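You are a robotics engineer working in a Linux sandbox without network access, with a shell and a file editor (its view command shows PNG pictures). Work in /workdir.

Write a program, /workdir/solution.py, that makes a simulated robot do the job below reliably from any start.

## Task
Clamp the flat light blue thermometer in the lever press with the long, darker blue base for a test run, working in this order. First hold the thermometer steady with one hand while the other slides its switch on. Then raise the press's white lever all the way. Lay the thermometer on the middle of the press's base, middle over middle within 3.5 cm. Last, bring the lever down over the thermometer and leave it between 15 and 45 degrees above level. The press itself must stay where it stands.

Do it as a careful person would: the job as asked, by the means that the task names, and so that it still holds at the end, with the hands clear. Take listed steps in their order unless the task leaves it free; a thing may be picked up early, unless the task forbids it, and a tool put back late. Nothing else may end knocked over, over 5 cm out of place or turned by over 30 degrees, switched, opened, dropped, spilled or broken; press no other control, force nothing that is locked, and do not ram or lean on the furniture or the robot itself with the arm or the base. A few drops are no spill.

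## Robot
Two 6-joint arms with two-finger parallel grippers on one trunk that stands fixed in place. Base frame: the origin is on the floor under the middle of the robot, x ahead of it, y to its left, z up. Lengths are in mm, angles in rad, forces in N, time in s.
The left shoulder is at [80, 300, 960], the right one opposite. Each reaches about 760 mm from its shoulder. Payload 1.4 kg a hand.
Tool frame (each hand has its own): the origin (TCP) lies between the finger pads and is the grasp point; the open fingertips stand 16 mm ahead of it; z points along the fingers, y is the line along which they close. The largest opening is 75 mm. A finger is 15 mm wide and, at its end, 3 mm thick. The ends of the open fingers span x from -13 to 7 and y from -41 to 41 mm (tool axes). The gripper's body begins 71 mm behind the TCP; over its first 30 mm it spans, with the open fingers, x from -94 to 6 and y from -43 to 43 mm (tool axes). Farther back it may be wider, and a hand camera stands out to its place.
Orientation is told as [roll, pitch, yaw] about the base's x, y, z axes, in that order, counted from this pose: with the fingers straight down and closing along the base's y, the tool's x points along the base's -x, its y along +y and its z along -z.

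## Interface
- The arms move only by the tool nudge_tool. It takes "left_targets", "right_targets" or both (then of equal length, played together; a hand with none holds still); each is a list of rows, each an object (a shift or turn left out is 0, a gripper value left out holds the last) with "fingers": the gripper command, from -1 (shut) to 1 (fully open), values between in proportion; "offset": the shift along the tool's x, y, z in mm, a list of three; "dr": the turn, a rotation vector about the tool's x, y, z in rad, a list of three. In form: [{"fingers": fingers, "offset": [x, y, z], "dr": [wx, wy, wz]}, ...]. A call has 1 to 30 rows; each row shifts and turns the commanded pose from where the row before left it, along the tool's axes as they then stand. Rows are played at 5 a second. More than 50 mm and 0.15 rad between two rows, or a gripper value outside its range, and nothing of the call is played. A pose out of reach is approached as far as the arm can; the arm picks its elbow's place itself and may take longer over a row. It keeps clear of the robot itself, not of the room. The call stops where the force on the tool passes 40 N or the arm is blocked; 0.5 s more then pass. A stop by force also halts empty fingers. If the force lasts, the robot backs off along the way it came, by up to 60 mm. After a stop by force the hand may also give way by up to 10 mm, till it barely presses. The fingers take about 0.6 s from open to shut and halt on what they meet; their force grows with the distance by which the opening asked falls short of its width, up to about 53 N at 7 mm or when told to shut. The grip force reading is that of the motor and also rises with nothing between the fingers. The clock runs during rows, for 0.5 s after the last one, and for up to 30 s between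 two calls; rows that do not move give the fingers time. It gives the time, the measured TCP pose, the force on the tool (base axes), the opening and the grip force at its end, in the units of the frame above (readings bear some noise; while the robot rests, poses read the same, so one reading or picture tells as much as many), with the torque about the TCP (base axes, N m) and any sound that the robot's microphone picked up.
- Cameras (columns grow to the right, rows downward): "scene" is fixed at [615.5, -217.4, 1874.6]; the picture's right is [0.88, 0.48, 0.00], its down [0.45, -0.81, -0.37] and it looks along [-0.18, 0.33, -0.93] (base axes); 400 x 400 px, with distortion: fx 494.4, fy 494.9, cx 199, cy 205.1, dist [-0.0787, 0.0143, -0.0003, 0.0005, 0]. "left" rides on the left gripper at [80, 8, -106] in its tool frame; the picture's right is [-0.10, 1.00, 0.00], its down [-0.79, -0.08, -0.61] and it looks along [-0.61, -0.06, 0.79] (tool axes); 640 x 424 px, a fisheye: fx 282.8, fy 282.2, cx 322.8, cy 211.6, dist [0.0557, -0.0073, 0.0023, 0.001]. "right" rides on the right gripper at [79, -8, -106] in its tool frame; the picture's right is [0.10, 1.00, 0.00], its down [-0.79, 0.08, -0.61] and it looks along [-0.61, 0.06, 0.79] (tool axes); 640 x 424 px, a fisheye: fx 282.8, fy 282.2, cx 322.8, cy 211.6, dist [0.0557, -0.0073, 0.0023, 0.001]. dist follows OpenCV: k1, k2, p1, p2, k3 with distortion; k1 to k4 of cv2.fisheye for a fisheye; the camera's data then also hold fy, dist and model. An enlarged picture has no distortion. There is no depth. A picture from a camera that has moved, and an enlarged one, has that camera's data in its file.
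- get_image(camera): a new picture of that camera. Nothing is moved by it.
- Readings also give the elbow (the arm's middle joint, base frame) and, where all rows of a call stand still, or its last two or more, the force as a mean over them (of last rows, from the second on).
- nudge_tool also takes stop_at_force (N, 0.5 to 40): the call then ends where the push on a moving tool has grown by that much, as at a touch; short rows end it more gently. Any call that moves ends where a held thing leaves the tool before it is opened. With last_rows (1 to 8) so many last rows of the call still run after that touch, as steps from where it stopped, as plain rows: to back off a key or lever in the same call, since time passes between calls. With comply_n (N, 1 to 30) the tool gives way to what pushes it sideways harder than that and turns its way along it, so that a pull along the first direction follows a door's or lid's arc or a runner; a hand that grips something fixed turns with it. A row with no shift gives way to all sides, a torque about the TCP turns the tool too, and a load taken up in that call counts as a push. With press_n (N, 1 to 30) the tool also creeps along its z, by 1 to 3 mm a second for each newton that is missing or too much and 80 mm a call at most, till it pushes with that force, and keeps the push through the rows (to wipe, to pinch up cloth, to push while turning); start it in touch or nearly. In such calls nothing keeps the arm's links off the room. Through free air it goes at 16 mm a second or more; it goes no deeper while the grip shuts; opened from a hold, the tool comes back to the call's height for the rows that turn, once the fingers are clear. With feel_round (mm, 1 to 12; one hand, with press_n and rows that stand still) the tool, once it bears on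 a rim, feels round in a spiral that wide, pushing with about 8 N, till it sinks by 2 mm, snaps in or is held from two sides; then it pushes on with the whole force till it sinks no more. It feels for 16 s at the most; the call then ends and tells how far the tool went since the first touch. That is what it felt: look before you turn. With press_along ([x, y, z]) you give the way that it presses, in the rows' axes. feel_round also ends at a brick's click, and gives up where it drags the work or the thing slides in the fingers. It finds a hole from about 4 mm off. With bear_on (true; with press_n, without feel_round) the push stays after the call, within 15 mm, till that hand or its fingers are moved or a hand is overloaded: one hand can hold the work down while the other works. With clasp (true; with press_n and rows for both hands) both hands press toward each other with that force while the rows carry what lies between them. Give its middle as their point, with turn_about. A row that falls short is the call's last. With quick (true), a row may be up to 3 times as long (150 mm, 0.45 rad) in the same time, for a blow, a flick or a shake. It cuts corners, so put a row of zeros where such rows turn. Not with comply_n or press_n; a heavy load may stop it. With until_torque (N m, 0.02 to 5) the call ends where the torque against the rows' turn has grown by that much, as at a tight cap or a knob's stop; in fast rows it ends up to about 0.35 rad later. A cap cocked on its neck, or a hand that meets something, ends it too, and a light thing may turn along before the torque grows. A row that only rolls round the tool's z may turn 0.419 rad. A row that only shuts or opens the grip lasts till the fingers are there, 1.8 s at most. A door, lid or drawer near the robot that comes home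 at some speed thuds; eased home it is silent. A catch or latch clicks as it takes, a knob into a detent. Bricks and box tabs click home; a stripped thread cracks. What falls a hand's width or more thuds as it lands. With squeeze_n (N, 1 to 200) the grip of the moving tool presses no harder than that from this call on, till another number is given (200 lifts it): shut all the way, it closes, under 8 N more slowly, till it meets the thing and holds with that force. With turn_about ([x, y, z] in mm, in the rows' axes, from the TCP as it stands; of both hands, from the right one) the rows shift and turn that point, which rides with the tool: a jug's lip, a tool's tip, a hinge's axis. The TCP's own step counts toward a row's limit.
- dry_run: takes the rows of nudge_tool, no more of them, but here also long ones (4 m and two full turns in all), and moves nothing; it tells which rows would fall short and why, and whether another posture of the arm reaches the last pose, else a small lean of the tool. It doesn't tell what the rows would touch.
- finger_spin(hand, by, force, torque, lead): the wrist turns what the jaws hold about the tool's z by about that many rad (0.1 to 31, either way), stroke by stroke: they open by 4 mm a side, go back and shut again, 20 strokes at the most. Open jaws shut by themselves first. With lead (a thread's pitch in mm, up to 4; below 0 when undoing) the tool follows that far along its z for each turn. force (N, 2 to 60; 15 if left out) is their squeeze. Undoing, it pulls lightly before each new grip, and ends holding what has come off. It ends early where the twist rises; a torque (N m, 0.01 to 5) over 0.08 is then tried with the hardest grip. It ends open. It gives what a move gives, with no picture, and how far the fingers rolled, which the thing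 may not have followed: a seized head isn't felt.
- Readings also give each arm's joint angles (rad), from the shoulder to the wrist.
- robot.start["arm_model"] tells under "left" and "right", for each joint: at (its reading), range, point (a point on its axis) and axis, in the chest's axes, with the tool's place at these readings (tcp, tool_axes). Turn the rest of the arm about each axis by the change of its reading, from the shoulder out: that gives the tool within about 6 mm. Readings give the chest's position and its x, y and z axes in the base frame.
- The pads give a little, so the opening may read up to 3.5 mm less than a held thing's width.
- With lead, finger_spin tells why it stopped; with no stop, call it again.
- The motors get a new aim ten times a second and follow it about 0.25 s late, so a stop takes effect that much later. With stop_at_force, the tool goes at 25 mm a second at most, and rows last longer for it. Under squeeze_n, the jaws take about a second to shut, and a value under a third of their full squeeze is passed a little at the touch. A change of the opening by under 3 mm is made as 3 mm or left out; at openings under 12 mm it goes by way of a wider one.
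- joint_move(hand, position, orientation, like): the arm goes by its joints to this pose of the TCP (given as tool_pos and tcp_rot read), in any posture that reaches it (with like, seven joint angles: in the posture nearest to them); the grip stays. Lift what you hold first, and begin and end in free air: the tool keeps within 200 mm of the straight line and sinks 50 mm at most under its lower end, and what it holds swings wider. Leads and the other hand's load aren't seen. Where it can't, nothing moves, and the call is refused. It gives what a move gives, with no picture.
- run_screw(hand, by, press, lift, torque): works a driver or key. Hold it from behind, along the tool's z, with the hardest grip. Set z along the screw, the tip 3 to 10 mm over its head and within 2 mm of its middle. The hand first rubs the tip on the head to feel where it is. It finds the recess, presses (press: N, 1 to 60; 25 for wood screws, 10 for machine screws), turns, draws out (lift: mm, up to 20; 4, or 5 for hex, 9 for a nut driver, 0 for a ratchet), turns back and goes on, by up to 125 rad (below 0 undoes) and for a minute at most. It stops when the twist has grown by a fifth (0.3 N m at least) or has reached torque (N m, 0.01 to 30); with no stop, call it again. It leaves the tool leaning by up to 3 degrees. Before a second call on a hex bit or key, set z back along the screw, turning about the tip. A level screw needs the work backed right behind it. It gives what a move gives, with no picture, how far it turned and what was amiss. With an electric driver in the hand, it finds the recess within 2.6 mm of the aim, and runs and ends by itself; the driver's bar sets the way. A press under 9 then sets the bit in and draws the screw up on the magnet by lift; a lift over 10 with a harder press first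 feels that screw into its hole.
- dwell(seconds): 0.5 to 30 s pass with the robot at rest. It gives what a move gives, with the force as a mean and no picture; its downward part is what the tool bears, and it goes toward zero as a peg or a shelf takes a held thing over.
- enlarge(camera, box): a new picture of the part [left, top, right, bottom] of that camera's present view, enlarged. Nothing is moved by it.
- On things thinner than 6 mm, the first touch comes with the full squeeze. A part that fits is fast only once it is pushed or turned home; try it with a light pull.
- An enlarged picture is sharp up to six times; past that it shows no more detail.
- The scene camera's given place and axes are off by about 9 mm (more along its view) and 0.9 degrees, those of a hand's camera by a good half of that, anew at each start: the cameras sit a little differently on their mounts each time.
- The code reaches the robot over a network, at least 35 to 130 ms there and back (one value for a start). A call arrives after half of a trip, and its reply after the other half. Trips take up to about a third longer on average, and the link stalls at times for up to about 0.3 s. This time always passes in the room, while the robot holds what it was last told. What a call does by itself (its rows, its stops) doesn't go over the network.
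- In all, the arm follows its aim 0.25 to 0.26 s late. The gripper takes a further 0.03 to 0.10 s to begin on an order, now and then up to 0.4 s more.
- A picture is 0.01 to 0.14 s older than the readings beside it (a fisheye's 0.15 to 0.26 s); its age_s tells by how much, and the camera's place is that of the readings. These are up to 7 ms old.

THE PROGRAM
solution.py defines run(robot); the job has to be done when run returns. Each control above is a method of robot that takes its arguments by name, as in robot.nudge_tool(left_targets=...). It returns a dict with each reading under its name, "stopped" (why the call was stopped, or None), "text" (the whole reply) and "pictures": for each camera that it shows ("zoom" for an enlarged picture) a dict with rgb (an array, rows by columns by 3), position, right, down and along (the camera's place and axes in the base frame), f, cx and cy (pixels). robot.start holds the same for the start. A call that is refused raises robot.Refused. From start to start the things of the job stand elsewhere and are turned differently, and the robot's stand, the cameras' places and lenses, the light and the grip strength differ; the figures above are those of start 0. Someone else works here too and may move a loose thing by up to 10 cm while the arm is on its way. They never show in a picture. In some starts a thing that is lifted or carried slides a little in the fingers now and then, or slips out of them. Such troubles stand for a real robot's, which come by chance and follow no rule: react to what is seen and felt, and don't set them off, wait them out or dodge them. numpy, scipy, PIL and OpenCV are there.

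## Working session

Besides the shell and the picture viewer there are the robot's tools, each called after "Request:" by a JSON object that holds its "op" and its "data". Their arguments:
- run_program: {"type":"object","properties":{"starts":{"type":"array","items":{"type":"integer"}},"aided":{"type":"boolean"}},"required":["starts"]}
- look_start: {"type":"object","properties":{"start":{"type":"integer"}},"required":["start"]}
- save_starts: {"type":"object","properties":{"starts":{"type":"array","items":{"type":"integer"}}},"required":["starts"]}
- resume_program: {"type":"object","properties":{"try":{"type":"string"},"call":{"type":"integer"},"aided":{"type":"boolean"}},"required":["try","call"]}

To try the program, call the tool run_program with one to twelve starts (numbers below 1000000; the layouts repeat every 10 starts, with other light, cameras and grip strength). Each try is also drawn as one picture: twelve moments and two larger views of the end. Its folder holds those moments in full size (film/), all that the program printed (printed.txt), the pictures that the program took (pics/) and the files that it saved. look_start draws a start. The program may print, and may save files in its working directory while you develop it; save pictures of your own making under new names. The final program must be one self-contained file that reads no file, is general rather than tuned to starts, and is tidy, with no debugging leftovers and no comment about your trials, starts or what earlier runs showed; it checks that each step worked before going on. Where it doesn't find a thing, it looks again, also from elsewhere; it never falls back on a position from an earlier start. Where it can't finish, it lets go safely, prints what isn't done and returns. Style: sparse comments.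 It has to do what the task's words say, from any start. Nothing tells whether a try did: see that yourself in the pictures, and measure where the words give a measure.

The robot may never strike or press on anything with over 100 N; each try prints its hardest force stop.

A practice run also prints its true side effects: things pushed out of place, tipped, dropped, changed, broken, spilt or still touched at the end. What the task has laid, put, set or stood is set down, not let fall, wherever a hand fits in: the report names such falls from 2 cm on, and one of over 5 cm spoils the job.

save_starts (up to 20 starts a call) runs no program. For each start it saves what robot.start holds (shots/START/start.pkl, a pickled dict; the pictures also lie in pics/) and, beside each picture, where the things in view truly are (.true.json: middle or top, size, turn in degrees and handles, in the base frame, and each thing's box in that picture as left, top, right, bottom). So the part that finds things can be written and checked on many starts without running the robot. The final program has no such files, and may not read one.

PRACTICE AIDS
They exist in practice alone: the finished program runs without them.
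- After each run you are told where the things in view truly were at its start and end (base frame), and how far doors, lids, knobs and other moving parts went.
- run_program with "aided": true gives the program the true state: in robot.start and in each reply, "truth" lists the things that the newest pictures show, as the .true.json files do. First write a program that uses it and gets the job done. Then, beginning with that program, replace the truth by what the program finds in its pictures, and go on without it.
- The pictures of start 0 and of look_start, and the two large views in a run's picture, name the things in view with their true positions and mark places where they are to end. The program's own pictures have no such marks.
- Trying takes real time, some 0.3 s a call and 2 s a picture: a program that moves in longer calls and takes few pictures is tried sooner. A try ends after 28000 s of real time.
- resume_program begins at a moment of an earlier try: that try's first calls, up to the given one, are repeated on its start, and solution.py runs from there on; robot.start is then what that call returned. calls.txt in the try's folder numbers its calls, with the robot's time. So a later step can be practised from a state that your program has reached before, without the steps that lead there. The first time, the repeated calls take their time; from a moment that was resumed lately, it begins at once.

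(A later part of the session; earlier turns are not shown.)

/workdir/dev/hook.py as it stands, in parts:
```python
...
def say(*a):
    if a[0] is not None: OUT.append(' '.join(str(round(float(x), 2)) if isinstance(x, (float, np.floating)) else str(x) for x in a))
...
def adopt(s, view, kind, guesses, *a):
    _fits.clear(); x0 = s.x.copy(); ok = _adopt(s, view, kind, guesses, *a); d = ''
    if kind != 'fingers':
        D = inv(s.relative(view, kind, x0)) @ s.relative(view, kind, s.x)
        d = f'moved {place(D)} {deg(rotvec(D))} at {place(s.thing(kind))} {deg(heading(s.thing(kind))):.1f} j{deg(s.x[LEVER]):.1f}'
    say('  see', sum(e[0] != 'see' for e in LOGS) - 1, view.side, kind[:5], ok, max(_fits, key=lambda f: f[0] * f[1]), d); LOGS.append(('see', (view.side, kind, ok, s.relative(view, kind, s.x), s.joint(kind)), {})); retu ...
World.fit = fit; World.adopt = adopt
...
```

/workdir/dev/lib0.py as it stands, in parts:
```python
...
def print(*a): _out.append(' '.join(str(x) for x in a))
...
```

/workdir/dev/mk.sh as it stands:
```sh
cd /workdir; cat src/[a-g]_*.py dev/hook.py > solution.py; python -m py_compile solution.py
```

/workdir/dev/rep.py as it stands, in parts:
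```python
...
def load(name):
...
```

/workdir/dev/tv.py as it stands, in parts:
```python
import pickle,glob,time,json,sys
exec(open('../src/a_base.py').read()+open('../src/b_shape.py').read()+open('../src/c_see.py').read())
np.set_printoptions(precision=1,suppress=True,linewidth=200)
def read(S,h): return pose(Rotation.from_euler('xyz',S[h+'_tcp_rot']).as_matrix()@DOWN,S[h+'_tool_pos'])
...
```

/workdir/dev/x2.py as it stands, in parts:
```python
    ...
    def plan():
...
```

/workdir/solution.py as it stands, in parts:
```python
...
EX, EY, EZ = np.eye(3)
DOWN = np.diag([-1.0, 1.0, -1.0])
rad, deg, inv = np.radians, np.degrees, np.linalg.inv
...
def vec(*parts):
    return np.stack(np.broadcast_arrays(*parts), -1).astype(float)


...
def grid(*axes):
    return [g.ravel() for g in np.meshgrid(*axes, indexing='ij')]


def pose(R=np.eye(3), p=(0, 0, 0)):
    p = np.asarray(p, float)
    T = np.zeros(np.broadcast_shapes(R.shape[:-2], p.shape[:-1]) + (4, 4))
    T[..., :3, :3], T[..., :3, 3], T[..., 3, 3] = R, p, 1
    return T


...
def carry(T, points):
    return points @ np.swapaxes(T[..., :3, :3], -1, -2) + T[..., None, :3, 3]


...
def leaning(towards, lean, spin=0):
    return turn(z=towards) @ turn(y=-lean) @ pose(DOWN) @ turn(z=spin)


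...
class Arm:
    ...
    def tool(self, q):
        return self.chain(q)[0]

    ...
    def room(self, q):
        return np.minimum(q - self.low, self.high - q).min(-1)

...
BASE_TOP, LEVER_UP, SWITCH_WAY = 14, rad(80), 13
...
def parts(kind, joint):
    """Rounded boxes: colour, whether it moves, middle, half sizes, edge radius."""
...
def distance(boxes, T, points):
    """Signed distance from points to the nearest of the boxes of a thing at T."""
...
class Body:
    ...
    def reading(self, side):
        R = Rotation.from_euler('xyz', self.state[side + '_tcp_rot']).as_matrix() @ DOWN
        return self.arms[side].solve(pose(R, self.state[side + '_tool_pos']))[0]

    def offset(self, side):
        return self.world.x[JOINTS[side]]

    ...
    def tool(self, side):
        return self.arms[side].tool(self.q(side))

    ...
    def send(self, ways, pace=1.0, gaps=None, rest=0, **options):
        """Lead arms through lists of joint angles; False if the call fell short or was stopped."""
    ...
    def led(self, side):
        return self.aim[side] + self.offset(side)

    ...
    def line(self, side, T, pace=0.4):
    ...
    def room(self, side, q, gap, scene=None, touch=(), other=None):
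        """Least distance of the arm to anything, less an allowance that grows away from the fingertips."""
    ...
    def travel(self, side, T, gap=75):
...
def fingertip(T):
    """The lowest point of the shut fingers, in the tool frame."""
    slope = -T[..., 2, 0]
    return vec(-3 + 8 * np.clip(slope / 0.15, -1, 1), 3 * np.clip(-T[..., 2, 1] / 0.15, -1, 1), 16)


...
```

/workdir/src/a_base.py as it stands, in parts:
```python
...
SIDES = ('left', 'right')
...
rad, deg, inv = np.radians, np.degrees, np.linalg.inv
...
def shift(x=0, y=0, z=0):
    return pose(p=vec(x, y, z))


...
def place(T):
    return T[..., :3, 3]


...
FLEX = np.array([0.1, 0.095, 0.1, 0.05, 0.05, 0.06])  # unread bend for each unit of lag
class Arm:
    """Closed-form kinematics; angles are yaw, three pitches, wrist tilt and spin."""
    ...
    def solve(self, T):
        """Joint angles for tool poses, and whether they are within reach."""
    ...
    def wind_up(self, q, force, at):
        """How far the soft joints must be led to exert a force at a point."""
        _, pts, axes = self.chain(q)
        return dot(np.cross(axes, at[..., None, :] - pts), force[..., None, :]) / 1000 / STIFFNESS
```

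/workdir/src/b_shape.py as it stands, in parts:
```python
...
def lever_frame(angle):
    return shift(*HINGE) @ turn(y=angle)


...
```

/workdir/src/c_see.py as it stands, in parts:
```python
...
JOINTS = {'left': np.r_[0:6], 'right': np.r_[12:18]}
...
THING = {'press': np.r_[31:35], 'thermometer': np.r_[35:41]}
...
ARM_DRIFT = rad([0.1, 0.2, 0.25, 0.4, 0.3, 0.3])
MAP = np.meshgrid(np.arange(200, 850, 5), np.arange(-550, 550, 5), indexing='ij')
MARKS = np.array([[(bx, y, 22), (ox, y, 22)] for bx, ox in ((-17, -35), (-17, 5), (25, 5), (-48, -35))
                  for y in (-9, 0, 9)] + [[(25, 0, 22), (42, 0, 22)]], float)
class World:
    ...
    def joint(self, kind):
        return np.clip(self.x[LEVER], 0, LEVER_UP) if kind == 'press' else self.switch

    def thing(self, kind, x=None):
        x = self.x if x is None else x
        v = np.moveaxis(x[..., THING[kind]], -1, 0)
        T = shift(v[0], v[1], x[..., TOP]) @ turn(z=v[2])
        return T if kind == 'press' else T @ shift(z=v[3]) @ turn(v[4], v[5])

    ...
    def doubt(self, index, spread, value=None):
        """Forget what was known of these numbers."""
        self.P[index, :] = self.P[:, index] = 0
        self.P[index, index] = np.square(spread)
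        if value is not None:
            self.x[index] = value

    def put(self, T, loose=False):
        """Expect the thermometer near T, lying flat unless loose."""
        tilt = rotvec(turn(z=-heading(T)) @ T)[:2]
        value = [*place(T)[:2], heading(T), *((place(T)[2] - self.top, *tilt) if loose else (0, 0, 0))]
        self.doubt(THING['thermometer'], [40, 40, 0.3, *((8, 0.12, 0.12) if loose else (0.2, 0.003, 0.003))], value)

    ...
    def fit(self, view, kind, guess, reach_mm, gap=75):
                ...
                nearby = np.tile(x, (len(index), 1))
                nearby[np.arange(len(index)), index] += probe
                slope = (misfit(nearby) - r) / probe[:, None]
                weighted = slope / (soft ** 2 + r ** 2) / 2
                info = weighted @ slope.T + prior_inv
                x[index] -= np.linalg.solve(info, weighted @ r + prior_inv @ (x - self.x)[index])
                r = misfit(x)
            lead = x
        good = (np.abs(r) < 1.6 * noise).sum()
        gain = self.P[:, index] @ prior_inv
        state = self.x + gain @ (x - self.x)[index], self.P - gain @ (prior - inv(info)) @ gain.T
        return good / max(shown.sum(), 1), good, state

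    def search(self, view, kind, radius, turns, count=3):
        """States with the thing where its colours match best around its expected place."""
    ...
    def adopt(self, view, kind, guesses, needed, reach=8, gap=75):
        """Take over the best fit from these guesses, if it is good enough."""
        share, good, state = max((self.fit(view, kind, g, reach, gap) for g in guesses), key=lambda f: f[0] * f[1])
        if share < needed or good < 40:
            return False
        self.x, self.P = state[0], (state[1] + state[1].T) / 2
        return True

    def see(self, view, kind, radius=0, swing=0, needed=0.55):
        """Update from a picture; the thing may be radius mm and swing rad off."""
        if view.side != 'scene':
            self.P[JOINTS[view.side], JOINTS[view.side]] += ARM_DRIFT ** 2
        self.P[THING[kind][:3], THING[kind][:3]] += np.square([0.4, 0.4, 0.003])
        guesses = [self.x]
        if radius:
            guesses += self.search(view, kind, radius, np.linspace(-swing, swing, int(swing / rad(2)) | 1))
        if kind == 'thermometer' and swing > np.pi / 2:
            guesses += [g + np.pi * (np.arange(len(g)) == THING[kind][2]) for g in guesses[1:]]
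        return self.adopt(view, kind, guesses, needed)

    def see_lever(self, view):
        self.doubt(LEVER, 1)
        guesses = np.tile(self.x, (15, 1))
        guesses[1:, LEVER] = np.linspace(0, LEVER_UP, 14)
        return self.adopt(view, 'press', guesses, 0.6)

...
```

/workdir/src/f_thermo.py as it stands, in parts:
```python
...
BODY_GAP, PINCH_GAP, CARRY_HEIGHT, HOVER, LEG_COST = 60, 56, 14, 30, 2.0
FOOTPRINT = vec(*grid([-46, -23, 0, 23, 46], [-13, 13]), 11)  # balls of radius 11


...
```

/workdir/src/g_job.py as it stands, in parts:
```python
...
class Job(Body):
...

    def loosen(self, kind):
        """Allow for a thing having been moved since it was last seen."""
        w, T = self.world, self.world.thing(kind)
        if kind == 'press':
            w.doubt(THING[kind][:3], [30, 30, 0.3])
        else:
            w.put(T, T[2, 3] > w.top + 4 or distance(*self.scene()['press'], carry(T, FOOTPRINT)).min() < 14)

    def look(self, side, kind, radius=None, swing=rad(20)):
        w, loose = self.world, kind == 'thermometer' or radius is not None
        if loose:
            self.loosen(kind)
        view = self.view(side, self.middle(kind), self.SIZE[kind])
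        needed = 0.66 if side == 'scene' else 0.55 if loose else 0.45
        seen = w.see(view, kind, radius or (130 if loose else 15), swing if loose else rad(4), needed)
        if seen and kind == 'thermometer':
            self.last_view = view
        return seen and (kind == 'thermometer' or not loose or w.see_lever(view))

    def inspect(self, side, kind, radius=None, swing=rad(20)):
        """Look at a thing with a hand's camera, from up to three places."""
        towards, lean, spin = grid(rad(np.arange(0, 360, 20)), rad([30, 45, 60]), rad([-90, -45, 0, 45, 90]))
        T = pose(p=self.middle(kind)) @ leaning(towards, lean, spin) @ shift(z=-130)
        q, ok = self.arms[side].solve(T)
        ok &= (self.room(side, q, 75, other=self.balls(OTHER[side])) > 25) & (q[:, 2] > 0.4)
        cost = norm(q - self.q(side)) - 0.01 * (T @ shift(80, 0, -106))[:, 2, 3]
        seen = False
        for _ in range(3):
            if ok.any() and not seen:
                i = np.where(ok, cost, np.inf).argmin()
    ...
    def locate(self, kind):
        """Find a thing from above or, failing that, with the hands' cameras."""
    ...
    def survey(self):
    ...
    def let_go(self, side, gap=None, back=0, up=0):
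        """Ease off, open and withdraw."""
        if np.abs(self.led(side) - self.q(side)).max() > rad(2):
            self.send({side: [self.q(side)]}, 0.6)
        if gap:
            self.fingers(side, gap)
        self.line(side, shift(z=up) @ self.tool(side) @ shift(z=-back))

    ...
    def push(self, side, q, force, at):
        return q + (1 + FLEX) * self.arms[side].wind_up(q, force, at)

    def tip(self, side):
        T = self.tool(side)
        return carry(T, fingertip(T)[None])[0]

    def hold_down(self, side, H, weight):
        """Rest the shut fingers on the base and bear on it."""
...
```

```bash
cd /workdir && cat > dev/r6.py <<'EOF'
import sys,pickle,glob
exec(''.join(open(f).read() for f in sorted(glob.glob('/workdir/src/[a-f]_*.py'))))
np.set_printoptions(precision=1,suppress=True,linewidth=220)
n=sys.argv[1]; which=[int(k) for k in sys.argv[2].split(',')]; every=int(sys.argv[3]) if len(sys.argv)>3 else 1
REC,start=pickle.load(open(f'/tmp/rec{n}.pkl','rb')); arms={k:Arm(start,k) for k in SIDES}
k=-1;c=0
for e in REC:
    if e['kind']=='plan': k+=1; c=0; plan=e['plan']
    if e['kind']=='step' and k in which:
        s=e['lifter']; arm=arms[s]; P=e['press']; L=P@lever_frame(e['angle']); q=e['q'][s]
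        qq=arm.solve(P@lever_frame(e['angle']+np.array([0,.01]))@e['G'])[0]
        wu=(1+FLEX)*arm.wind_up(q,plan[4][0]*L[:3,2]*e['effort'],place(L@shift(-167)))
        if c==0: print(n,'stroke',k,s)
        if c%every==0: print(f"{e['i']} a{deg(e['angle']):5.1f} e{e['effort']:4.1f} q{deg(q).round()} dq{(qq[1]-qq[0])/.01} wind{deg(wu)} extra{deg(e['aim'][s]-e['read'][s]-wu)} ft{e['ft'][s][:3]@L[:3,:3]}{e['ft'][s][3:]@L[:3,:3]}")
        c+=1
EOF
python dev/r6.py 200 0 3; python dev/r6.py 202 2,4 3;  python dev/r6.py 203 0 4; python dev/r6.py 209 1 4
```

```text
200 stroke 0 left
135 a -0.1 e 2.0 q[-35.  30. 117. -45. -42.  71.] dq[ 0.  -1.3 -0.3  2.7  0.1 -0.3] wind[ 0.  -0.7 -0.5 -2.  -0.4  0.5] extra[-0.1 -1.4 -0.6  1.2  0.  -1.2] ft[-0.6  0.5 -7. ][ 0.8 -0.8  0.2]
138 a -0.6 e 8.0 q[-35.  30. 117. -44. -42.  71.] dq[ 0.  -1.3 -0.3  2.7  0.1 -0.3] wind[ 0.  -2.7 -1.9 -8.  -1.5  1.8] extra[ 0.1 -0.6 -0.3 -0.6  0.6 -0.9] ft[ -1.7   0.  -10.5][ 0.6 -0.4  0. ]
141 a  1.0 e14.0 q[-35.  30. 117. -45. -43.  73.] dq[ 0.  -1.2 -0.4  2.7  0.1 -0.3] wind[ -0.   -4.8  -3.4 -14.1  -2.1   2.9] extra[-0.2 -0.4 -0.1  0.9  1.  -2. ] ft[  1.1  -1.3 -16.5][ 0.7 -0.3  0.1]
144 a  7.0 e14.4 q[-35.  23. 114. -27. -42.  72.] dq[ 0.  -0.8 -0.8  2.8  0.1 -0.3] wind[ -0.   -4.9  -4.1 -14.6  -2.8   3. ] extra[-0.  -1.  -0.7  2.3  1.5 -3.1] ft[  5.7   1.  -19.9][ 0.9 -0.3  0.3]
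147 a 15.0 e15.7 q[-34.  19. 105.  -5. -41.  70.] dq[ 0.1 -0.3 -1.2  2.7  0.2 -0.2] wind[ -0.1  -5.2  -5.  -15.7  -3.6   3.5] extra[ 0.1 -1.  -0.4  1.8  1.8 -3.4] ft[ -1.6   1.3 -20.7][ 0.9 -0.2  0.1]
150 a 24.6 e17.6 q[-33.  18.  93.  16. -39.  69.] dq[ 0.1  0.3 -1.7  2.5  0.2 -0.1] wind[ -0.2  -5.5  -5.9 -18.1  -4.1   4. ] extra[ 0.   0.8 -0.7  2.5  0.6 -4.2] ft[ -3.2   3.  -22.2][0.8 0.2 0.2]
153 a 36.3 e16.6 q[-33.  25.  70.  43. -37.  68.] dq[ 0.1  1.  -2.5  2.5  0.2 -0.1] wind[ -0.2  -4.4  -5.1 -17.1  -4.1   4. ] extra[ 0.3  0.8 -1.5  3.4  1.  -4.1] ft[ -2.6   2.7 -23. ][ 0.8 -0.1  0.4]
156 a 50.4 e14.6 q[-32.  46.  25.  79. -36.  66.] dq[0.1 0.  0.  1.  0.2 0. ] wind[ -0.3  -2.8  -3.  -15.1  -3.4   4.2] extra[ 1.   0.7 -2.1  4.4  1.3 -3. ] ft[  3.5  -0.8 -18.2][ 0.6 -0.2  0.6]
202 stroke 2 left
153 a  0.3 e12.0 q[-26.  46.  39.  74.  -8.  23.] dq[ 0.1 -1.3  1.8 -1.4  0.4 -0. ] wind[ 0.  -4.6 -2.9 -3.7 -2.6  0.7] extra[ 0.1 -0.4  0.1  0.2  0.6  0.3] ft[-15.6  -7.2  -5. ][ 0.4 -0.1  0. ]
156 a  0.8 e18.0 q[-26.  46.  39.  75.  -8.  23.] dq[ 0.1 -1.3  1.8 -1.4  0.4 -0. ] wind[ 0.  -6.9 -4.3 -5.4 -3.9  1. ] extra[ 0.1 -0.1  0.3  0.1  0.6  0.5] ft[ -1.1   0.2 -17. ][0.1 0.3 0.1]
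159 a 14.9 e16.0 q[-24.  32.  56.  61.  -3.  22.] dq[ 0.2 -1.1  1.3 -1.2  0.4 -0.1] wind[ 0.7 -6.  -3.6 -3.9 -3.7  0.9] extra[ 0.  -0.6  1.9 -2.3  0.8  0.3] ft[-11.2  -3.3 -12. ][ 0.3 -0.1  0.1]
162 a 22.9 e16.5 q[-22.  22.  68.  49.   1.  22.] dq[ 0.2 -1.   1.3 -1.2  0.4 -0.1] wind[ 1.1 -5.9 -3.6 -4.5 -3.8  1. ] extra[ 0.2 -0.9  1.8 -1.4  0.9  0.1] ft[ -6.   -2.4 -15.3][ 0.3  0.1 -0. ]
165 a 34.1 e16.1 q[-19.  12.  81.  37.   6.  20.] dq[ 0.3 -0.9  1.2 -1.2  0.5 -0.2] wind[ 1.5 -5.3 -3.1 -4.2 -3.6  0.9] extra[-0.1 -0.8  1.8 -1.8  0.4  0.2] ft[ -7.   -3.4 -14.9][ 0.3 -0.  -0. ]
168 a 46.9 e15.4 q[-16.   1.  95.  24.  11.  17.] dq[ 0.3 -0.8  1.1 -1.2  0.5 -0.3] wind[ 1.9 -4.4 -2.4 -3.5 -3.6  0.8] extra[-0.5 -0.1  0.8 -2.5  1.   0.8] ft[ -4.8  -4.2 -16.1][0.1 0.3 0.1]
202 stroke 4 right
225 a 43.1 e10.7 q[ 33.  48.  67. -37. -44.  49.] dq[ 0.2 -0.6 -0.1  1.4 -0.  -1.4] wind[ 3.7 -3.8 -2.4 -8.4 -4.2  2.2] extra[ 0.2 -0.9  0.3  1.3  0.2 -1.7] ft[  0.4   0.1 -13.7][ 0.4  0.2 -0.1]
228 a 43.0 e16.7 q[ 33.  48.  67. -36. -44.  49.] dq[ 0.2 -0.6 -0.1  1.4 -0.  -1.4] wind[  5.7  -5.9  -3.7 -13.   -6.6   3.3] extra[-0.2 -0.5  0.6  0.5  0.4 -1. ] ft[  1.8  10.1 -15. ][ 0.6  0.3 -0.1]
231 a 43.7 e21.0 q[ 34.  48.  66. -36. -44.  49.] dq[ 0.2 -0.6 -0.1  1.4  0.  -1.4] wind[  7.3  -7.4  -4.6 -16.2  -8.4   4.1] extra[-0.4 -0.8  1.   1.6  0.2 -1.9] ft[  1.3   8.2 -18.9][0.8 0.4 0.2]
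234 a 43.8 e21.0 q[ 34.  48.  66. -36. -43.  49.] dq[ 0.2 -0.6 -0.1  1.4  0.  -1.4] wind[  7.3  -7.3  -4.6 -16.2  -8.4   4.1] extra[-0.4 -0.8  0.9  1.6  0.2 -1.8] ft[  0.7   3.  -21.1][0.8 0.5 0. ]
203 stroke 0 left
93 a  0.1 e 2.0 q[-18.  32. 106. -29.  41. -74.] dq[ 0.1 -0.5 -0.3  1.2  0.2 -0.6] wind[ 0.  -0.7 -0.5 -1.9  0.5 -0.5] extra[-0.1 -1.1 -0.7  1.5  0.2 -0.9] ft[-2.9  2.5 -6.6][-1.  -0.4  0.3]
97 a  1.0 e10.0 q[-18.  32. 106. -28.  41. -76.] dq[ 0.1 -0.4 -0.4  1.2  0.2 -0.6] wind[ 0.1 -3.7 -2.6 -9.8  2.6 -2.4] extra[-0.2 -0.6 -0.4  1.2 -0.3  0.5] ft[  1.3   0.1 -14.2][-0.6 -0.   0. ]
101 a 13.3 e 9.1 q[-17.  28.  99. -13.  45. -84.] dq[ 0.1 -0.2 -0.6  1.3  0.3 -0.6] wind[ 0.6 -3.2 -2.7 -8.6  1.2 -2.3] extra[-0.2 -0.8 -0.4  1.5 -0.2  0.9] ft[ -0.4   1.  -12.9][-0.8 -0.1  0. ]
105 a 27.6 e 8.9 q[-15.  28.  89.   4.  49. -92.] dq[ 0.1  0.2 -0.9  1.2  0.4 -0.5] wind[ 1.2 -2.8 -2.7 -7.8 -0.1 -2.3] extra[-0.2  0.5 -0.9  2.1  0.2  1. ] ft[ -2.5   2.  -13.3][-0.8 -0.  -0.3]
109 a 41.8 e 8.1 q[-13.  32.  73.  23.  54. -99.] dq[ 0.1  0.5 -1.3  1.3  0.4 -0.5] wind[ 1.6 -2.  -2.2 -6.3 -1.  -2.1] extra[-0.   0.9 -1.3  1.8  0.7  0.4] ft[ -6.    2.8 -15.6][-0.5 -0.1 -0. ]
113 a 55.5 e 8.7 q[ -12.   41.   53.   42.   59. -105.] dq[ 0.1  0.8 -1.8  1.5  0.4 -0.4] wind[ 2.1 -1.5 -1.8 -5.8 -2.  -2.3] extra[-0.   0.9 -1.1  1.4  1.2  0.4] ft[ -4.9   2.  -23. ][-0.7 -0.1 -0.3]
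117 a 69.4 e 8.3 q[ -10.   60.   14.   69.   65. -110.] dq[ 0.1  3.1 -6.2  3.7  0.4 -0.3] wind[ 2.3 -0.5 -0.8 -4.6 -2.5 -2.2] extra[ 0.1  1.5 -2.2  1.6  1.5  0.7] ft[ -2.1   0.7 -14.1][-0.5 -0.1  0. ]
209 stroke 1 left
120 a  0.5 e 2.0 q[-50.  16. 101.  23. -25.  77.] dq[ 0.3 -0.5 -0.4  0.8  0.9 -0.5] wind[ 0.  -0.7 -0.6 -1.6 -1.   0.3] extra[ 0.4 -1.2 -0.7  1.1  1.1 -0.9] ft[ 0.3  1.2 -8. ][-0.6 -0.3 -0.1]
124 a  0.3 e10.0 q[-50.  16. 100.  24. -25.  77.] dq[ 0.3 -0.5 -0.4  0.8  0.9 -0.5] wind[ 0.  -3.4 -2.8 -7.8 -4.8  1.5] extra[ 0.3 -1.  -0.2  0.4  1.1 -0.7] ft[  0.    1.3 -12.3][-0.2 -0.  -0.3]
128 a  9.9 e12.7 q[-47.  11.  98.  29. -19.  73.] dq[ 0.4 -0.4 -0.4  0.7  1.  -0.4] wind[  0.8  -4.2  -3.6 -10.1  -6.9   2. ] extra[ 0.1 -0.1 -0.2  0.7  2.   0.4] ft[  1.    4.1 -18. ][-0.7 -0.  -0.2]
132 a 27.3 e 8.7 q[-39.   6.  89.  40.  -0.  67.] dq[ 0.6 -0.1 -0.5  0.6  1.1 -0.3] wind[ 1.4 -2.7 -2.4 -7.  -5.2  1.4] extra[ 0.4 -0.3 -0.5  0.8  2.4  0.2] ft[ -1.    1.7 -10.2][-0.6 -0.3 -0.1]
136 a 41.4 e 7.8 q[-29.   6.  82.  49.  18.  65.] dq[ 0.7  0.1 -0.6  0.5  1.2 -0.2] wind[ 1.9 -2.  -2.  -6.1 -4.8  1.2] extra[ 0.3  1.  -1.   0.6  1.2 -0.7] ft[  2.   10.9 -14.7][-0.6 -0.3 -0.4]
140 a 54.8 e 8.3 q[-19.   9.  73.  55.  35.  63.] dq[ 0.7  0.3 -0.6  0.5  1.2 -0.2] wind[ 2.4 -1.5 -1.7 -6.1 -5.3  1.3] extra[ 0.3  1.1 -0.7  0.2  1.2 -1. ] ft[  1.3   7.2 -12.5][-0.4 -0.2 -0.5]
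144 a 68.8 e 8.5 q[-10.  15.  64.  62.  51.  61.] dq[ 0.6  0.5 -0.7  0.5  1.1 -0.2] wind[ 2.9 -0.7 -1.2 -5.6 -5.6  1.4] extra[-0.   1.  -0.4 -0.3  0.7 -1.5] ft[  1.6   6.4 -13. ][-0.3 -0.2 -0.5]
148 a 80.2 e 8.9 q[-3. 22. 55. 68. 63. 60.] dq[ 0.5  0.7 -0.8  0.5  1.  -0.1] wind[ 3.2 -0.  -0.8 -5.1 -5.9  1.5] extra[-0.2  0.5  0.2 -0.8  0.3 -1.8] ft[  2.7   6.8 -13.4][-0.1 -0.2 -0.5]
```

```bash
cd /workdir && cp -r src /tmp/src_017 && python - <<'EOF'
import re
p='src/c_see.py'; s=open(p).read()
s=s.replace("""        good = (np.abs(r) < 1.6 * noise).sum()
        gain =""","""        change = (x - self.x)[index]
        if change @ prior_inv @ change > 30:
            return 0, 0, None
        good = (np.abs(r) < 1.6 * noise).sum()
        gain =""")
s=s.replace("state = self.x + gain @ (x - self.x)[index], self.P","state = self.x + gain @ change, self.P")
old=s[s.index("    def see(self, view, kind"):s.index("    def see_lever")]
new='''    def loosen(self, kind):
        """Allow for a thing having been moved since it was last seen."""
        T = self.thing(kind)
        if kind == 'press':
            self.doubt(THING[kind][:3], [40, 40, 0.3])
        else:
            near = distance(parts('press', self.joint('press')), self.thing('press'), carry(T, FOOTPRINT)).min() < 14
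            self.put(T, near or T[2, 3] > self.top + 4)

    def see(self, view, kind, radius, swing, needed):
        """Update from a picture; the thing may be radius mm and swing rad off."""
        if view.side != 'scene':
            self.P[JOINTS[view.side], JOINTS[view.side]] += ARM_DRIFT ** 2
        self.P[THING[kind][:3], THING[kind][:3]] += np.square([0.4, 0.4, 0.003])
        unmoved = self.x.copy(), self.P.copy()
        if radius > 20:
            self.loosen(kind)
        guesses = [self.x] + self.search(view, kind, radius, np.linspace(-swing, swing, int(swing / rad(2)) | 1))
        if kind == 'thermometer' and swing > np.pi / 2:
            guesses += [g + np.pi * (np.arange(len(g)) == THING[kind][2]) for g in guesses[1:]]
        share = self.adopt(view, kind, guesses, needed)
        if radius > 20:
            # A thing that has stayed in its place tells the errors of this camera and its arm.
            moved, (self.x, self.P) = (self.x, self.P), unmoved
            if share and not self.adopt(view, kind, moved[:1], 0.9 * share):
                self.x, self.P = moved
        return share > 0

'''
s=s.replace(old,new)
s=s.replace('''        """Take over the best fit from these guesses, if it is good enough."""''','''        """Take over the best fit from these guesses and tell its share, or 0 if it is too poor."""''')
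s=s.replace("""        if share < needed or good < 40:
            return False
        self.x, self.P = state[0], (state[1] + state[1].T) / 2
        return True""","""        if share < needed or good < 40:
            return 0
        self.x, self.P = state[0], (state[1] + state[1].T) / 2
        return share""")
s=s.replace("MARKS = np.array(","FOOTPRINT = vec(*grid([-46, -23, 0, 23, 46], [-13, 13]), 11)  # the thermometer as balls of radius 11\nMARKS = np.array(")
open(p,'w').write(s)
p='src/f_thermo.py'; s=open(p).read()
s=s.replace("FOOTPRINT = vec(*grid([-46, -23, 0, 23, 46], [-13, 13]), 11)  # balls of radius 11\n","")
open(p,'w').write(s)
p='src/g_job.py'; s=open(p).read()
old=s[s.index("    def loosen(self, kind):"):s.index("    def look(")]
s=s.replace(old,'')
s=s.replace("""        if loose:
            self.loosen(kind)
        view =""","""        view =""")
open(p,'w').write(s)
p='dev/hook.py'; s=open(p).read()
s=s.replace("view.side, kind[:5], ok, max","view.side, kind[:5], bool(ok), max")
open(p,'w').write(s)
EOF
cat dev/mk.sh
cat > dev/x3.py <<'EOF'


def run(robot):
    job = Job(robot); w = job.world
    job.survey()
    side = 'right'; arm = job.arms[side]
    def true():
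        job.robot.get_image(camera='scene'); t = TRUTH['pill crusher']; return np.r_[t['centre'][:2], t['yaw']]
    for k, (lean, spin) in enumerate([(35, 0), (35, 90), (55, 0), (35, -45), (20, 0), (55, 90)]):
        best = None
        for towards in (60, 45, 75, 90, 30):
            R = leaning(rad(towards), rad(lean), rad(spin)); H = shift(-55, -27, BASE_TOP) @ R @ pose(p=-fingertip(R))
            q, ok = arm.solve(w.thing('press') @ H)
            if ok and job.room(side, arm.solve(shift(z=2) @ w.thing('press') @ H)[0], 0) > -1: best = H; break
        if best is None: say('none', lean, spin); continue
        try:
            job.hold_down(side, best, 20)
            held, spot, axes = job.q(side), job.tip(side), w.thing('press')[:3, :3]
            p0 = true(); sign = 1 if k % 2 else -1; out = []
            for f in range(3, 22, 2):
                job.send({side: [job.push(side, held, axes @ np.array([sign * f, 0, -20.]), spot)]}, 0.3)
                d = (job.tip(side) - spot) @ axes; out.append(f'{f}:{d[0]:.1f}')
                if abs(d[0]) > 9: break
            say('DRAG', lean, spin, towards, 'q', deg(held), ' '.join(out), 'press', true() - p0, 'ft', np.array(job.state[side + '_ft_force']) @ axes)
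        except Failed as e: say('FAILED', e)
        job.let_go(side, back=35, up=8); job.locate('press')
    # joint_move semantics
    for side in SIDES:
        for k in range(3):
            q = job.rest[side] + np.array([0.1, 0.15, -0.2, 0.1, 0.1, 0.1]) * k - job.offset(side); T = job.arms[side].tool(q)
            rep = robot.joint_move(hand=side, position=place(T).tolist(), orientation=Rotation.from_matrix(T[:3, :3] @ DOWN.T).as_euler('xyz').tolist())
            job.state.update(rep); job.aim[side] = q
            if k == 0: say(rep['text'][:300])
            say('JM', side, deg(q - job.reading(side)))
            job.send({side: [job.led(side)]}, rest=3); say('   after still rows', deg(q - job.reading(side)))
EOF
cat src/[a-g]_*.py dev/x3.py dev/hook.py > solution.py; python -c "exec(open('solution.py').read())"
```

```text
cd /workdir; cat src/[a-g]_*.py dev/hook.py > solution.py; python -m py_compile solution.py
```

Request:
{"op": "run_program", "data": {"starts": [203], "aided": true}}

```text
start 203: the program ran to its end; ended at 95 s after 84 calls; force stops 0; side effects: none; picture: runs/018_start203/film.png
truly, at the start (base frame, mm): bath thermometer middle [559.0, -109.0, 891.0], turned -90.0 degrees; bath thermometer switch middle [524.0, -103.0, 907.0], slid to 0.0 (shut 0.0, open 13.0); pill crusher lever middle [560.0, 37.0, 926.0], turned to -0.0 degrees (shut 0.0, open 80.0); pill crusher middle [555.0, 36.0, 910.0], turned 13.0 degrees; press-on nail holder middle [728.0, 230.0, 894.0], turned -90.0 degrees; brush cup middle [598.0, -580.0, 928.0], turned 0.0 degrees; heated hair brush switch middle [748.0, -321.0, 916.0], slid to -0.0 (shut 0.0, open 13.0); heat mat middle [748.0, -230.0, 881.0], turned -90.0 degrees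; nail lamp start button middle [743.0, 365.0, 968.0], slid to -0.0 (shut 0.0, open 3.0); heated hair brush middle [748.0, -230.0, 901.0], turned -90.0 degrees; comb middle [733.0, -500.0, 883.0], turned -90.0 degrees; press-on nail holder middle [783.0, 230.0, 894.0], turned -90.0 degrees; left vanity bench cupboard door middle [487.0, 330.0, 495.0], turned to 0.0 degrees (shut 0.0, open 94.0); nail lamp middle [773.0, 410.0, 922.0], turned -90.0 degrees; powder brush middle [570.0, -700.0, 888.0], turned 0.0 degrees; right vanity bench cupboard door middle [487.0, -130.0, 495.0], turned to 0.0 degrees (shut 0.0, open 94.0)
truly, at the end (base frame, mm): bath thermometer middle [559.0, -109.0, 891.0], turned -90.0 degrees; bath thermometer switch middle [524.0, -103.0, 907.0], slid to 0.0 (shut 0.0, open 13.0); pill crusher lever middle [568.0, 34.0, 926.0], turned to -0.0 degrees (shut 0.0, open 80.0); pill crusher middle [563.0, 33.0, 910.0], turned 14.0 degrees; nail lamp start button middle [743.0, 365.0, 968.0], slid to -0.0 (shut 0.0, open 3.0); heated hair brush middle [748.0, -230.0, 901.0], turned -90.0 degrees; heated hair brush switch middle [748.0, -321.0, 916.0], slid to -0.0 (shut 0.0, open 13.0); heat mat middle [748.0, -230.0, 881.0], turned -90.0 degrees; press-on nail holder middle [728.0, 230.0, 894.0], turned -90.0 degrees; nail lamp middle [773.0, 410.0, 922.0], turned -90.0 degrees; nail polish cap middle [746.0, 565.0, 936.0], turned -63.0 degrees; press-on nail holder middle [783.0, 230.0, 894.0], turned -90.0 degrees; brush cup middle [598.0, -580.0, 928.0], turned 0.0 degrees; nail polish bottle middle [746.0, 565.0, 905.0], turned -63.0 degrees; nail polish cap middle [758.0, 610.0, 936.0], turned -72.0 degrees; comb middle [733.0, -500.0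, 883.0], turned -90.0 degrees
truly, parts that move: bath thermometer switch slides from 0 (shut) to 13 (open) mm: 0 at the start, 0 to 0 on the way, 0 at the end; pill crusher lever turns from 0 (shut) to 80 (open) degrees: -0 at the start, -0 to -0 on the way, -0 at the end; heated hair brush switch slides from 0 (shut) to 13 (open) mm: -0 at the start, -0 to -0 on the way, -0 at the end; nail lamp start button slides from 0 (shut) to 3 (open) mm: -0 at the start, -0 to -0 on the way, -0 at the end; left vanity bench cupboard door turns from 0 (shut) to 94 (open) degrees: 0 at the start, 0 to 0 on the way, 0 at the end; right vanity bench cupboard door turns from 0 (shut) to 94 (open) degrees: 0 at the start, 0 to 0 on the way, 0 at the end; powder compact lid turns from 0 (shut) to 125 (open) degrees: -0 at the start, -0 to -0 on the way, -0 at the end; make-up mirror switch slides from 0 (shut) to 13 (open) mm: 0 at the start, 0 to 0 on the way, 0 at the end
```

```bash
cd /workdir && cut -c1-200 runs/018_start203/out.txt | grep -v '^  approach'
```

```text
  see 0 left finge True (0.92, 72) 
  see 0 right finge True (0.87, 68) 
  see 3 scene press True (0.96, 201) moved [-3.4 -0.1  8.8] [-0.4 -0.2 -2. ] at [557.5  29.1 891.1] 14.0 j-0.4
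  see 3 scene press True (0.95, 198) moved [-3.5 -0.   9.2] [-0.3  0.1 -2. ] at [564.9  24.1 892.6] 13.8 j-0.8
  see 3 scene press True (0.96, 201) moved [ 0.  -0.  -0.2] [-0.1 -0.1 -0. ] at [564.9  24.1 892. ] 13.8 j-0.6
  see 5 scene therm True (0.82, 107) moved [-1.3 -1.  -0.6] [ 0.1 -0.   0.4] at [ 569.6 -121.1  891.5] 0.4 j-0.6
  see 5 scene therm True (0.8, 105) moved [-1.4 -0.8 -0.7] [0.9 0.1 0.4] at [ 570.6 -120.4  891.3] 0.7 j-0.6
  see 8 left press True (0.92, 202) moved [ -6.5   8.4 -11.1] [ 0.7 -0.4 -2.6] at [554.4  27.8 885.5] 11.6 j-0.4
  see 8 left press True (0.92, 202) moved [ -6.5   8.5 -11.1] [ 0.9 -0.3 -2.6] at [565.2  24.7 879.1] 14.0 j-0.6
  see 8 left press True (0.94, 205) moved [ 0. -0. -0.] [-0.1 -0.1 -0. ] at [565.1  24.8 878.1] 14.0 j-0.5
  see 11 right press True (0.84, 182) moved [-5.1 15.4  0. ] [ 3.5  3.8 -4.6] at [580.6  27.6 879. ] 9.7 j-0.4
  see 11 right press True (0.77, 167) moved [-4.9 15.4 -0.1] [ 3.6  3.3 -4.6] at [565.3  25.3 882.8] 13.9 j-0.4
  see 11 right press True (0.81, 173) moved [-0.1 -0.  -0. ] [-0.1  0.1 -0. ] at [565.3  25.4 883.9] 13.9 j0.4
  see 13 scene therm True (0.81, 106) moved [-0.  -0.2 -0.4] [ 0.1 -0.   0. ] at [ 570.3 -120.   883.9] 0.6 j0.4
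  see 13 scene therm True (0.84, 110) moved [ 0.2 -0.1 -0.5] [ 0.  -0.1 -0. ] at [ 570.4 -119.9  883.2] 0.5 j0.4
SURVEY |T th 559 -109 891 y-90 t0 sw0.0 pr 555 36 910 y13 t0 L-0.0
  see 16 right press True (0.82, 126) moved [-1.2 -0.4 -1.6] [-0.1  0.   0.4] at [565.2  25.3 884.3] 14.1 j0.2
  see 18 right press True (0.7, 112) moved [ 1.2 -0.1  0.4] [ 0.  -0.2 -0.1] at [565.2  25.3 884.4] 14.0 j0.1
  hold [-50.8 -27.5  18.  -50.9 -29.7  20.4] [-3.0, -0.8, 20.2]
DRAG 35 0 30 q [ 30.1  38.5  57.1  49.3  -7.3 -11.6] 3:-0.9 5:-0.6 7:-7.3 9:-18.5 press [-17.  -5.   0.] ft [ 7.5  1.2 23.8]
  see 35 scene press True (0.93, 194) moved [-18.   -1.1   0. ] [-0.  -0.  -0.2] at [548.1  19.9 884.3] 13.8 j0.1
  see 35 scene press False (0.66, 138) moved [0. 0. 0.] [-0. -0.  0.] at [565.2  25.3 884.4] 14.0 j0.1
  see 35 scene press True (0.93, 195) moved [ 0. -0.  0.] [-0. -0.  0.] at [548.1  19.9 884.3] 13.8 j0.0
  see 37 right press True (0.78, 124) moved [-3.1  3.5  1.3] [0.6 0.3 0.1] at [548.2  20.2 883.6] 13.5 j-0.4
  see 39 right press True (0.75, 112) moved [-0.1  0.2  0. ] [ 0.1  0.  -0. ] at [548.2  20.1 883.8] 13.5 j-0.4
  hold [-53.2 -27.4  15.5 -54.1 -28.6  16.6] [0.7, 0.7, 20.2]
DRAG 35 90 60 q [ 20.8  43.7  53.4  59.4 -26.5  42.9] 3:1.9 5:1.9 7:11.1 press [9. 3. 0.] ft [-2.6  0.5 19.7]
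  see 53 scene press True (0.96, 201) moved [10.1  0.4  0.1] [-0.   0.  -0.1] at [557.9  22.9 883.7] 13.4 j-0.4
  see 53 scene press False (0.76, 159) moved [-0.  0. -0.] [-0. -0.  0.] at [548.2  20.1 883.8] 13.5 j-0.4
  see 53 scene press True (0.96, 201) moved [-0.  0.  0.] [-0. -0. -0.] at [557.9  22.9 883.7] 13.4 j-0.3
none 55 0
none 35 -45
none 20 0
  see 55 right press True (0.68, 119) moved [ 3.4 -1.5 -0.7] [-0.4 -0.4 -0.4] at [558.2  23.  881.5] 13.2 j-0.1
  see 57 right press True (0.69, 111) moved [2.6 1.  2.8] [-0.1 -0.6 -0. ] at [558.3  23.3 880.7] 13.1 j0.0
  hold [-53.5 -26.4  16.2 -54.1 -28.6  13.6] [1.0, 0.8, 20.8]
DRAG 55 90 45 q [ 18.7  31.9  89.3  11.1 -30.2  64.4] 3:2.0 5:2.0 7:3.6 9:14.8 press [16. -1.  1.] ft [-3.4  1.5 16.8]
  see 72 scene press True (0.94, 196) moved [14.8 -4.6 -0. ] [-0.  -0.   1.1] at [573.8  22.1 880.7] 14.2 j0.0
  see 72 scene press False (0.0, 0) moved [0. 0. 0.] [ 0. -0. -0.] at [558.3  23.3 880.7] 13.1 j0.0
  see 72 scene press True (0.95, 197) moved [ 0. -0. -0.] [-0. -0.  0.] at [573.8  22.1 880.7] 14.2 j-0.2
t: 82.4
left_tool_pos: [398.0, 301.6, 1032.3]
left_tcp_rot: [0.01, -0.419, -0.044]
left_ft_force: [7.0, 0.2, 4.4]
left_ft_torque: [0.0, 0.09, -0.08]
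left_finger_gap: 75.0
left_grasp_force: 0.0
left_joint angles: [-0.003, 0.047, 0.0, 1.58, 1.096, 1.562, -0.042]
left_elbow: [93.2, 299.9, 1224.0]
right
JM left [-0.  -0.3  0.3 -0.2 -0.2 -0.2]
   after still rows [ 0.  -0.3  0.1 -0.2 -0.2 -0.1]
JM left [ 0.2  0.4 -0.5  0.3  0.2  0.4]
   after still rows [ 0.2  0.4 -0.5  0.2  0.2  0.3]
JM left [ 0.3  0.5 -0.5  0.2  0.5  0.4]
   after still rows [ 0.2  0.7 -0.7  0.4  0.5  0.5]
t: 89.2
left_tool_pos: [441.9, 353.9, 1040.4]
left_tcp_rot: [-0.115, -0.367, -0.044]
left_ft_force: [-4.1, -2.5, -2.6]
left_ft_torque: [0.05, -0.03, 0.08]
left_finger_gap: 75.0
left_grasp_force: 0.0
left_joint angles: [-0.199, 0.333, 0.0, 1.194, 1.286, 1.372, -0.232]
left_elbow: [164.1, 321.0, 1210.
JM right [-0.1 -0.3  0.   0.2 -0.1 -0.4]
   after still rows [-0.1 -0.3  0.   0.2 -0.1 -0.4]
JM right [ 0.2  0.5 -0.4  0.1  0.3  0.2]
   after still rows [ 0.2  0.4 -0.3  0.1  0.1  0.2]
JM right [ 0.2  0.8 -0.9  0.4  0.5  0.4]
   after still rows [ 0.2  0.6 -0.6  0.4  0.4  0.4]
real 201.7 cpu 9.17
```

```bash
cd /workdir && cat > dev/x3.py <<'EOF'


def run(robot):
    job = Job(robot); w = job.world
    job.survey()
    def true():
        job.robot.get_image(camera='scene'); t = TRUTH['pill crusher']; return np.r_[t['centre'][:2], t['yaw']]
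    def ramp(side, N, d, top=22, step=1.5):
        held, spot, out = job.q(side), job.tip(side), []
        for f in np.arange(1.5, top, step):
            job.send({side: [job.push(side, held, f * d - N * EZ, spot)]}, 0.3)
            m = (job.tip(side) - spot) @ d; out.append(f'{f:.1f}:{m:.1f}')
            if abs(m) > 8: break
        F = np.array(job.state[side + '_ft_force'])
        return ' '.join(out[-4:]) + f' ft {-F @ d:.1f} {F[2]:.1f}'
    side = 'right'; arm = job.arms[side]
    for k, (lean, spin) in enumerate([(0, 0), (20, 0), (45, 0), (-20, 0), (20, 90), (45, 90), (45, 45)]):
        R = leaning(0, rad(lean), rad(spin)); T = shift(450, -330, w.top) @ R @ pose(p=-fingertip(R))
        job.travel(side, shift(z=25) @ T, 0); job.line(side, shift(z=3) @ T); job.line(side, shift(z=-12) @ T, 0.2)
        job.send({side: [job.push(side, job.q(side), -14 * EZ, job.tip(side))]}, 0.6)
        say('COUNTER N14', lean, spin, ramp(side, 14, EY * (1 if k % 2 else -1)))
        job.let_go(side, up=25)
    for k, N in enumerate([10, 30, 30, 10]):
        best = None
        for towards, lean, spin in [(t, l, s) for l in (35, 45, 55) for s in (90, 0) for t in (60, 45, 75, 90, 30)]:
            R = leaning(rad(towards), rad(lean), rad(spin)); H = shift(-20, -27, BASE_TOP) @ R @ pose(p=-fingertip(R))
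            q, ok = arm.solve(w.thing('press') @ H)
            if ok and q[2] > .6 and job.room(side, arm.solve(shift(z=2) @ w.thing('press') @ H)[0], 0) > -1: best = H; break
        try:
            job.hold_down(side, best, N); p0 = true()
            say('PRESS N', N, lean, spin, ramp(side, N, w.thing('press')[:3, 0] * (1 if k % 2 else -1)), true() - p0)
        except Failed as e: say('FAILED', e)
        job.let_go(side, back=35, up=8); job.locate('press')
EOF
cat src/[a-g]_*.py dev/x3.py dev/hook.py > solution.py; python -c "exec(open('solution.py').read())"
```

```text
(no output)
```

Request:
{"op": "run_program", "data": {"starts": [203,208], "aided": true}}

```text
start 203: the program crashed; ended at 73 s after 68 calls; force stops 0; side effects: none; picture: runs/019_start203/film.png
truly, at the start (base frame, mm): bath thermometer middle [559.0, -109.0, 891.0], turned -90.0 degrees; bath thermometer switch middle [524.0, -103.0, 907.0], slid to 0.0 (shut 0.0, open 13.0); pill crusher lever middle [560.0, 37.0, 926.0], turned to -0.0 degrees (shut 0.0, open 80.0); pill crusher middle [555.0, 36.0, 910.0], turned 13.0 degrees; press-on nail holder middle [728.0, 230.0, 894.0], turned -90.0 degrees; brush cup middle [598.0, -580.0, 928.0], turned 0.0 degrees; heated hair brush switch middle [748.0, -321.0, 916.0], slid to -0.0 (shut 0.0, open 13.0); heat mat middle [748.0, -230.0, 881.0], turned -90.0 degrees; nail lamp start button middle [743.0, 365.0, 968.0], slid to -0.0 (shut 0.0, open 3.0); heated hair brush middle [748.0, -230.0, 901.0], turned -90.0 degrees; comb middle [733.0, -500.0, 883.0], turned -90.0 degrees; press-on nail holder middle [783.0, 230.0, 894.0], turned -90.0 degrees; left vanity bench cupboard door middle [487.0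, 330.0, 495.0], turned to 0.0 degrees (shut 0.0, open 94.0); nail lamp middle [773.0, 410.0, 922.0], turned -90.0 degrees; powder brush middle [570.0, -700.0, 888.0], turned 0.0 degrees; right vanity bench cupboard door middle [487.0, -130.0, 495.0], turned to 0.0 degrees (shut 0.0, open 94.0)
truly, at the end (base frame, mm): bath thermometer middle [559.0, -109.0, 891.0], turned -90.0 degrees; bath thermometer switch middle [524.0, -103.0, 907.0], slid to 0.0 (shut 0.0, open 13.0); pill crusher lever middle [560.0, 37.0, 926.0], turned to -0.0 degrees (shut 0.0, open 80.0); pill crusher middle [555.0, 36.0, 910.0], turned 13.0 degrees; brush cup middle [598.0, -580.0, 928.0], turned 0.0 degrees; heated hair brush switch middle [748.0, -321.0, 916.0], slid to -0.0 (shut 0.0, open 13.0); heat mat middle [748.0, -230.0, 881.0], turned -90.0 degrees; heated hair brush middle [748.0, -230.0, 901.0], turned -90.0 degrees; comb middle [733.0, -500.0, 883.0], turned -90.0 degrees; nail lamp start button middle [743.0, 365.0, 968.0], slid to -0.0 (shut 0.0, open 3.0); press-on nail holder middle [728.0, 230.0, 894.0], turned -90.0 degrees; powder brush middle [570.0, -700.0, 888.0], turned 0.0 degrees; felt bit middle [848.0, -260.0, 893.0], turned to -0.0 degrees (shut 0.0, open 360.0); nail lamp middle [773.0, 410.0, 922.0], turned -90.0 degrees; powder brush middle [570.0, -735.0, 888.0], turned 0.0 degrees; press-on nail holder middle [783.0, 230.0, 894.0], turned -90.0 degrees
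truly, parts that move: bath thermometer switch slides from 0 (shut) to 13 (open) mm: 0 at the start, 0 to 0 on the way, 0 at the end; pill crusher lever turns from 0 (shut) to 80 (open) degrees: -0 at the start, -0 to -0 on the way, -0 at the end; heated hair brush switch slides from 0 (shut) to 13 (open) mm: -0 at the start, -0 to -0 on the way, -0 at the end; nail lamp start button slides from 0 (shut) to 3 (open) mm: -0 at the start, -0 to -0 on the way, -0 at the end; left vanity bench cupboard door turns from 0 (shut) to 94 (open) degrees: 0 at the start, 0 to 0 on the way, 0 at the end; right vanity bench cupboard door turns from 0 (shut) to 94 (open) degrees: 0 at the start, 0 to 0 on the way, 0 at the end; powder compact lid turns from 0 (shut) to 125 (open) degrees: -0 at the start, -0 to -0 on the way, -0 at the end; make-up mirror switch slides from 0 (shut) to 13 (open) mm: 0 at the start, 0 to 0 on the way, 0 at the end
Traceback (most recent call last):
  File "solution.py", line 1495, in run
    try: _run(Spy(robot))
         ~~~~^^^^^^^^^^^^
  File "solution.py", line 1429, in run
    job.travel(side, shift(z=25) @ T, 0); job.line(side, shift(z=3) @ T); job.line(side, shift(z=-12) @ T, 0.2)
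    ~~~~~~~~~~^^^^^^^^^^^^^^^^^^^^^^^^^^
  File "solution.py", line 745, in travel
    raise Failed(f'the {side} hand was held up on its way')
<run_path>.Failed: the right hand was held up on its way

start 208: the program crashed; ended at 75 s after 67 calls; force stops 0; side effects: none; picture: runs/019_start208/film.png
truly, at the start (base frame, mm): bath thermometer middle [628.0, -113.0, 891.0], turned -90.0 degrees; bath thermometer switch middle [593.0, -107.0, 907.0], slid to 0.0 (shut 0.0, open 13.0); pill crusher lever middle [614.0, 81.0, 926.0], turned to -0.0 degrees (shut 0.0, open 80.0); pill crusher middle [609.0, 78.0, 910.0], turned 35.0 degrees; brush cup middle [598.0, -530.0, 928.0], turned 0.0 degrees; press-on nail holder middle [728.0, 280.0, 894.0], turned -90.0 degrees; heated hair brush switch middle [748.0, -271.0, 916.0], slid to -0.0 (shut 0.0, open 13.0); comb middle [733.0, -450.0, 883.0], turned -90.0 degrees; heat mat middle [748.0, -180.0, 881.0], turned -90.0 degrees; nail lamp start button middle [743.0, 415.0, 968.0], slid to -0.0 (shut 0.0, open 3.0); heated hair brush middle [748.0, -180.0, 901.0], turned -90.0 degrees; powder brush middle [570.0, -650.0, 888.0], turned 0.0 degrees; press-on nail holder middle [783.0, 280.0, 894.0], turned -90.0 degrees; left vanity bench cupboard door middle [487.0, 380.0, 495.0], turned to 0.0 degrees (shut 0.0, open 94.0); powder brush middle [570.0, -685.0, 888.0], turned 0.0 degrees; nail lamp middle [773.0, 460.0, 922.0], turned -90.0 degrees
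truly, at the end (base frame, mm): bath thermometer middle [628.0, -113.0, 891.0], turned -90.0 degrees; bath thermometer switch middle [593.0, -107.0, 907.0], slid to 0.0 (shut 0.0, open 13.0); pill crusher lever middle [614.0, 81.0, 926.0], turned to -0.0 degrees (shut 0.0, open 80.0); pill crusher middle [609.0, 78.0, 910.0], turned 35.0 degrees; brush cup middle [598.0, -530.0, 928.0], turned 0.0 degrees; heated hair brush switch middle [748.0, -271.0, 916.0], slid to -0.0 (shut 0.0, open 13.0); comb middle [733.0, -450.0, 883.0], turned -90.0 degrees; heat mat middle [748.0, -180.0, 881.0], turned -90.0 degrees; heated hair brush middle [748.0, -180.0, 901.0], turned -90.0 degrees; powder brush middle [570.0, -650.0, 888.0], turned 0.0 degrees; press-on nail holder middle [728.0, 280.0, 894.0], turned -90.0 degrees; nail lamp start button middle [743.0, 415.0, 968.0], slid to -0.0 (shut 0.0, open 3.0); powder brush middle [570.0, -685.0, 888.0], turned 0.0 degrees; felt bit middle [848.0, -210.0, 893.0], turned to -0.0 degrees (shut 0.0, open 360.0); press-on nail holder middle [783.0, 280.0, 894.0], turned -90.0 degrees; nail lamp middle [773.0, 460.0, 922.0], turned -90.0 degrees
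truly, parts that move: bath thermometer switch slides from 0 (shut) to 13 (open) mm: 0 at the start, 0 to 0 on the way, 0 at the end; pill crusher lever turns from 0 (shut) to 80 (open) degrees: -0 at the start, -0 to -0 on the way, -0 at the end; heated hair brush switch slides from 0 (shut) to 13 (open) mm: -0 at the start, -0 to -0 on the way, -0 at the end; nail lamp start button slides from 0 (shut) to 3 (open) mm: -0 at the start, -0 to -0 on the way, -0 at the end; left vanity bench cupboard door turns from 0 (shut) to 94 (open) degrees: 0 at the start, 0 to 0 on the way, 0 at the end; powder compact lid turns from 0 (shut) to 125 (open) degrees: -0 at the start, -0 to -0 on the way, -0 at the end; make-up mirror switch slides from 0 (shut) to 13 (open) mm: 0 at the start, 0 to 0 on the way, 0 at the end; felt bit turns from 0 (shut) to 360 (open) degrees: -0 at the start, -0 to -0 on the way, -0 at the end
Traceback (most recent call last):
  File "solution.py", line 1495, in run
    try: _run(Spy(robot))
         ~~~~^^^^^^^^^^^^
  File "solution.py", line 1429, in run
    job.travel(side, shift(z=25) @ T, 0); job.line(side, shift(z=3) @ T); job.line(side, shift(z=-12) @ T, 0.2)
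    ~~~~~~~~~~^^^^^^^^^^^^^^^^^^^^^^^^^^
  File "solution.py", line 745, in travel
    raise Failed(f'the {side} hand was held up on its way')
<run_path>.Failed: the right hand was held up on its way
```

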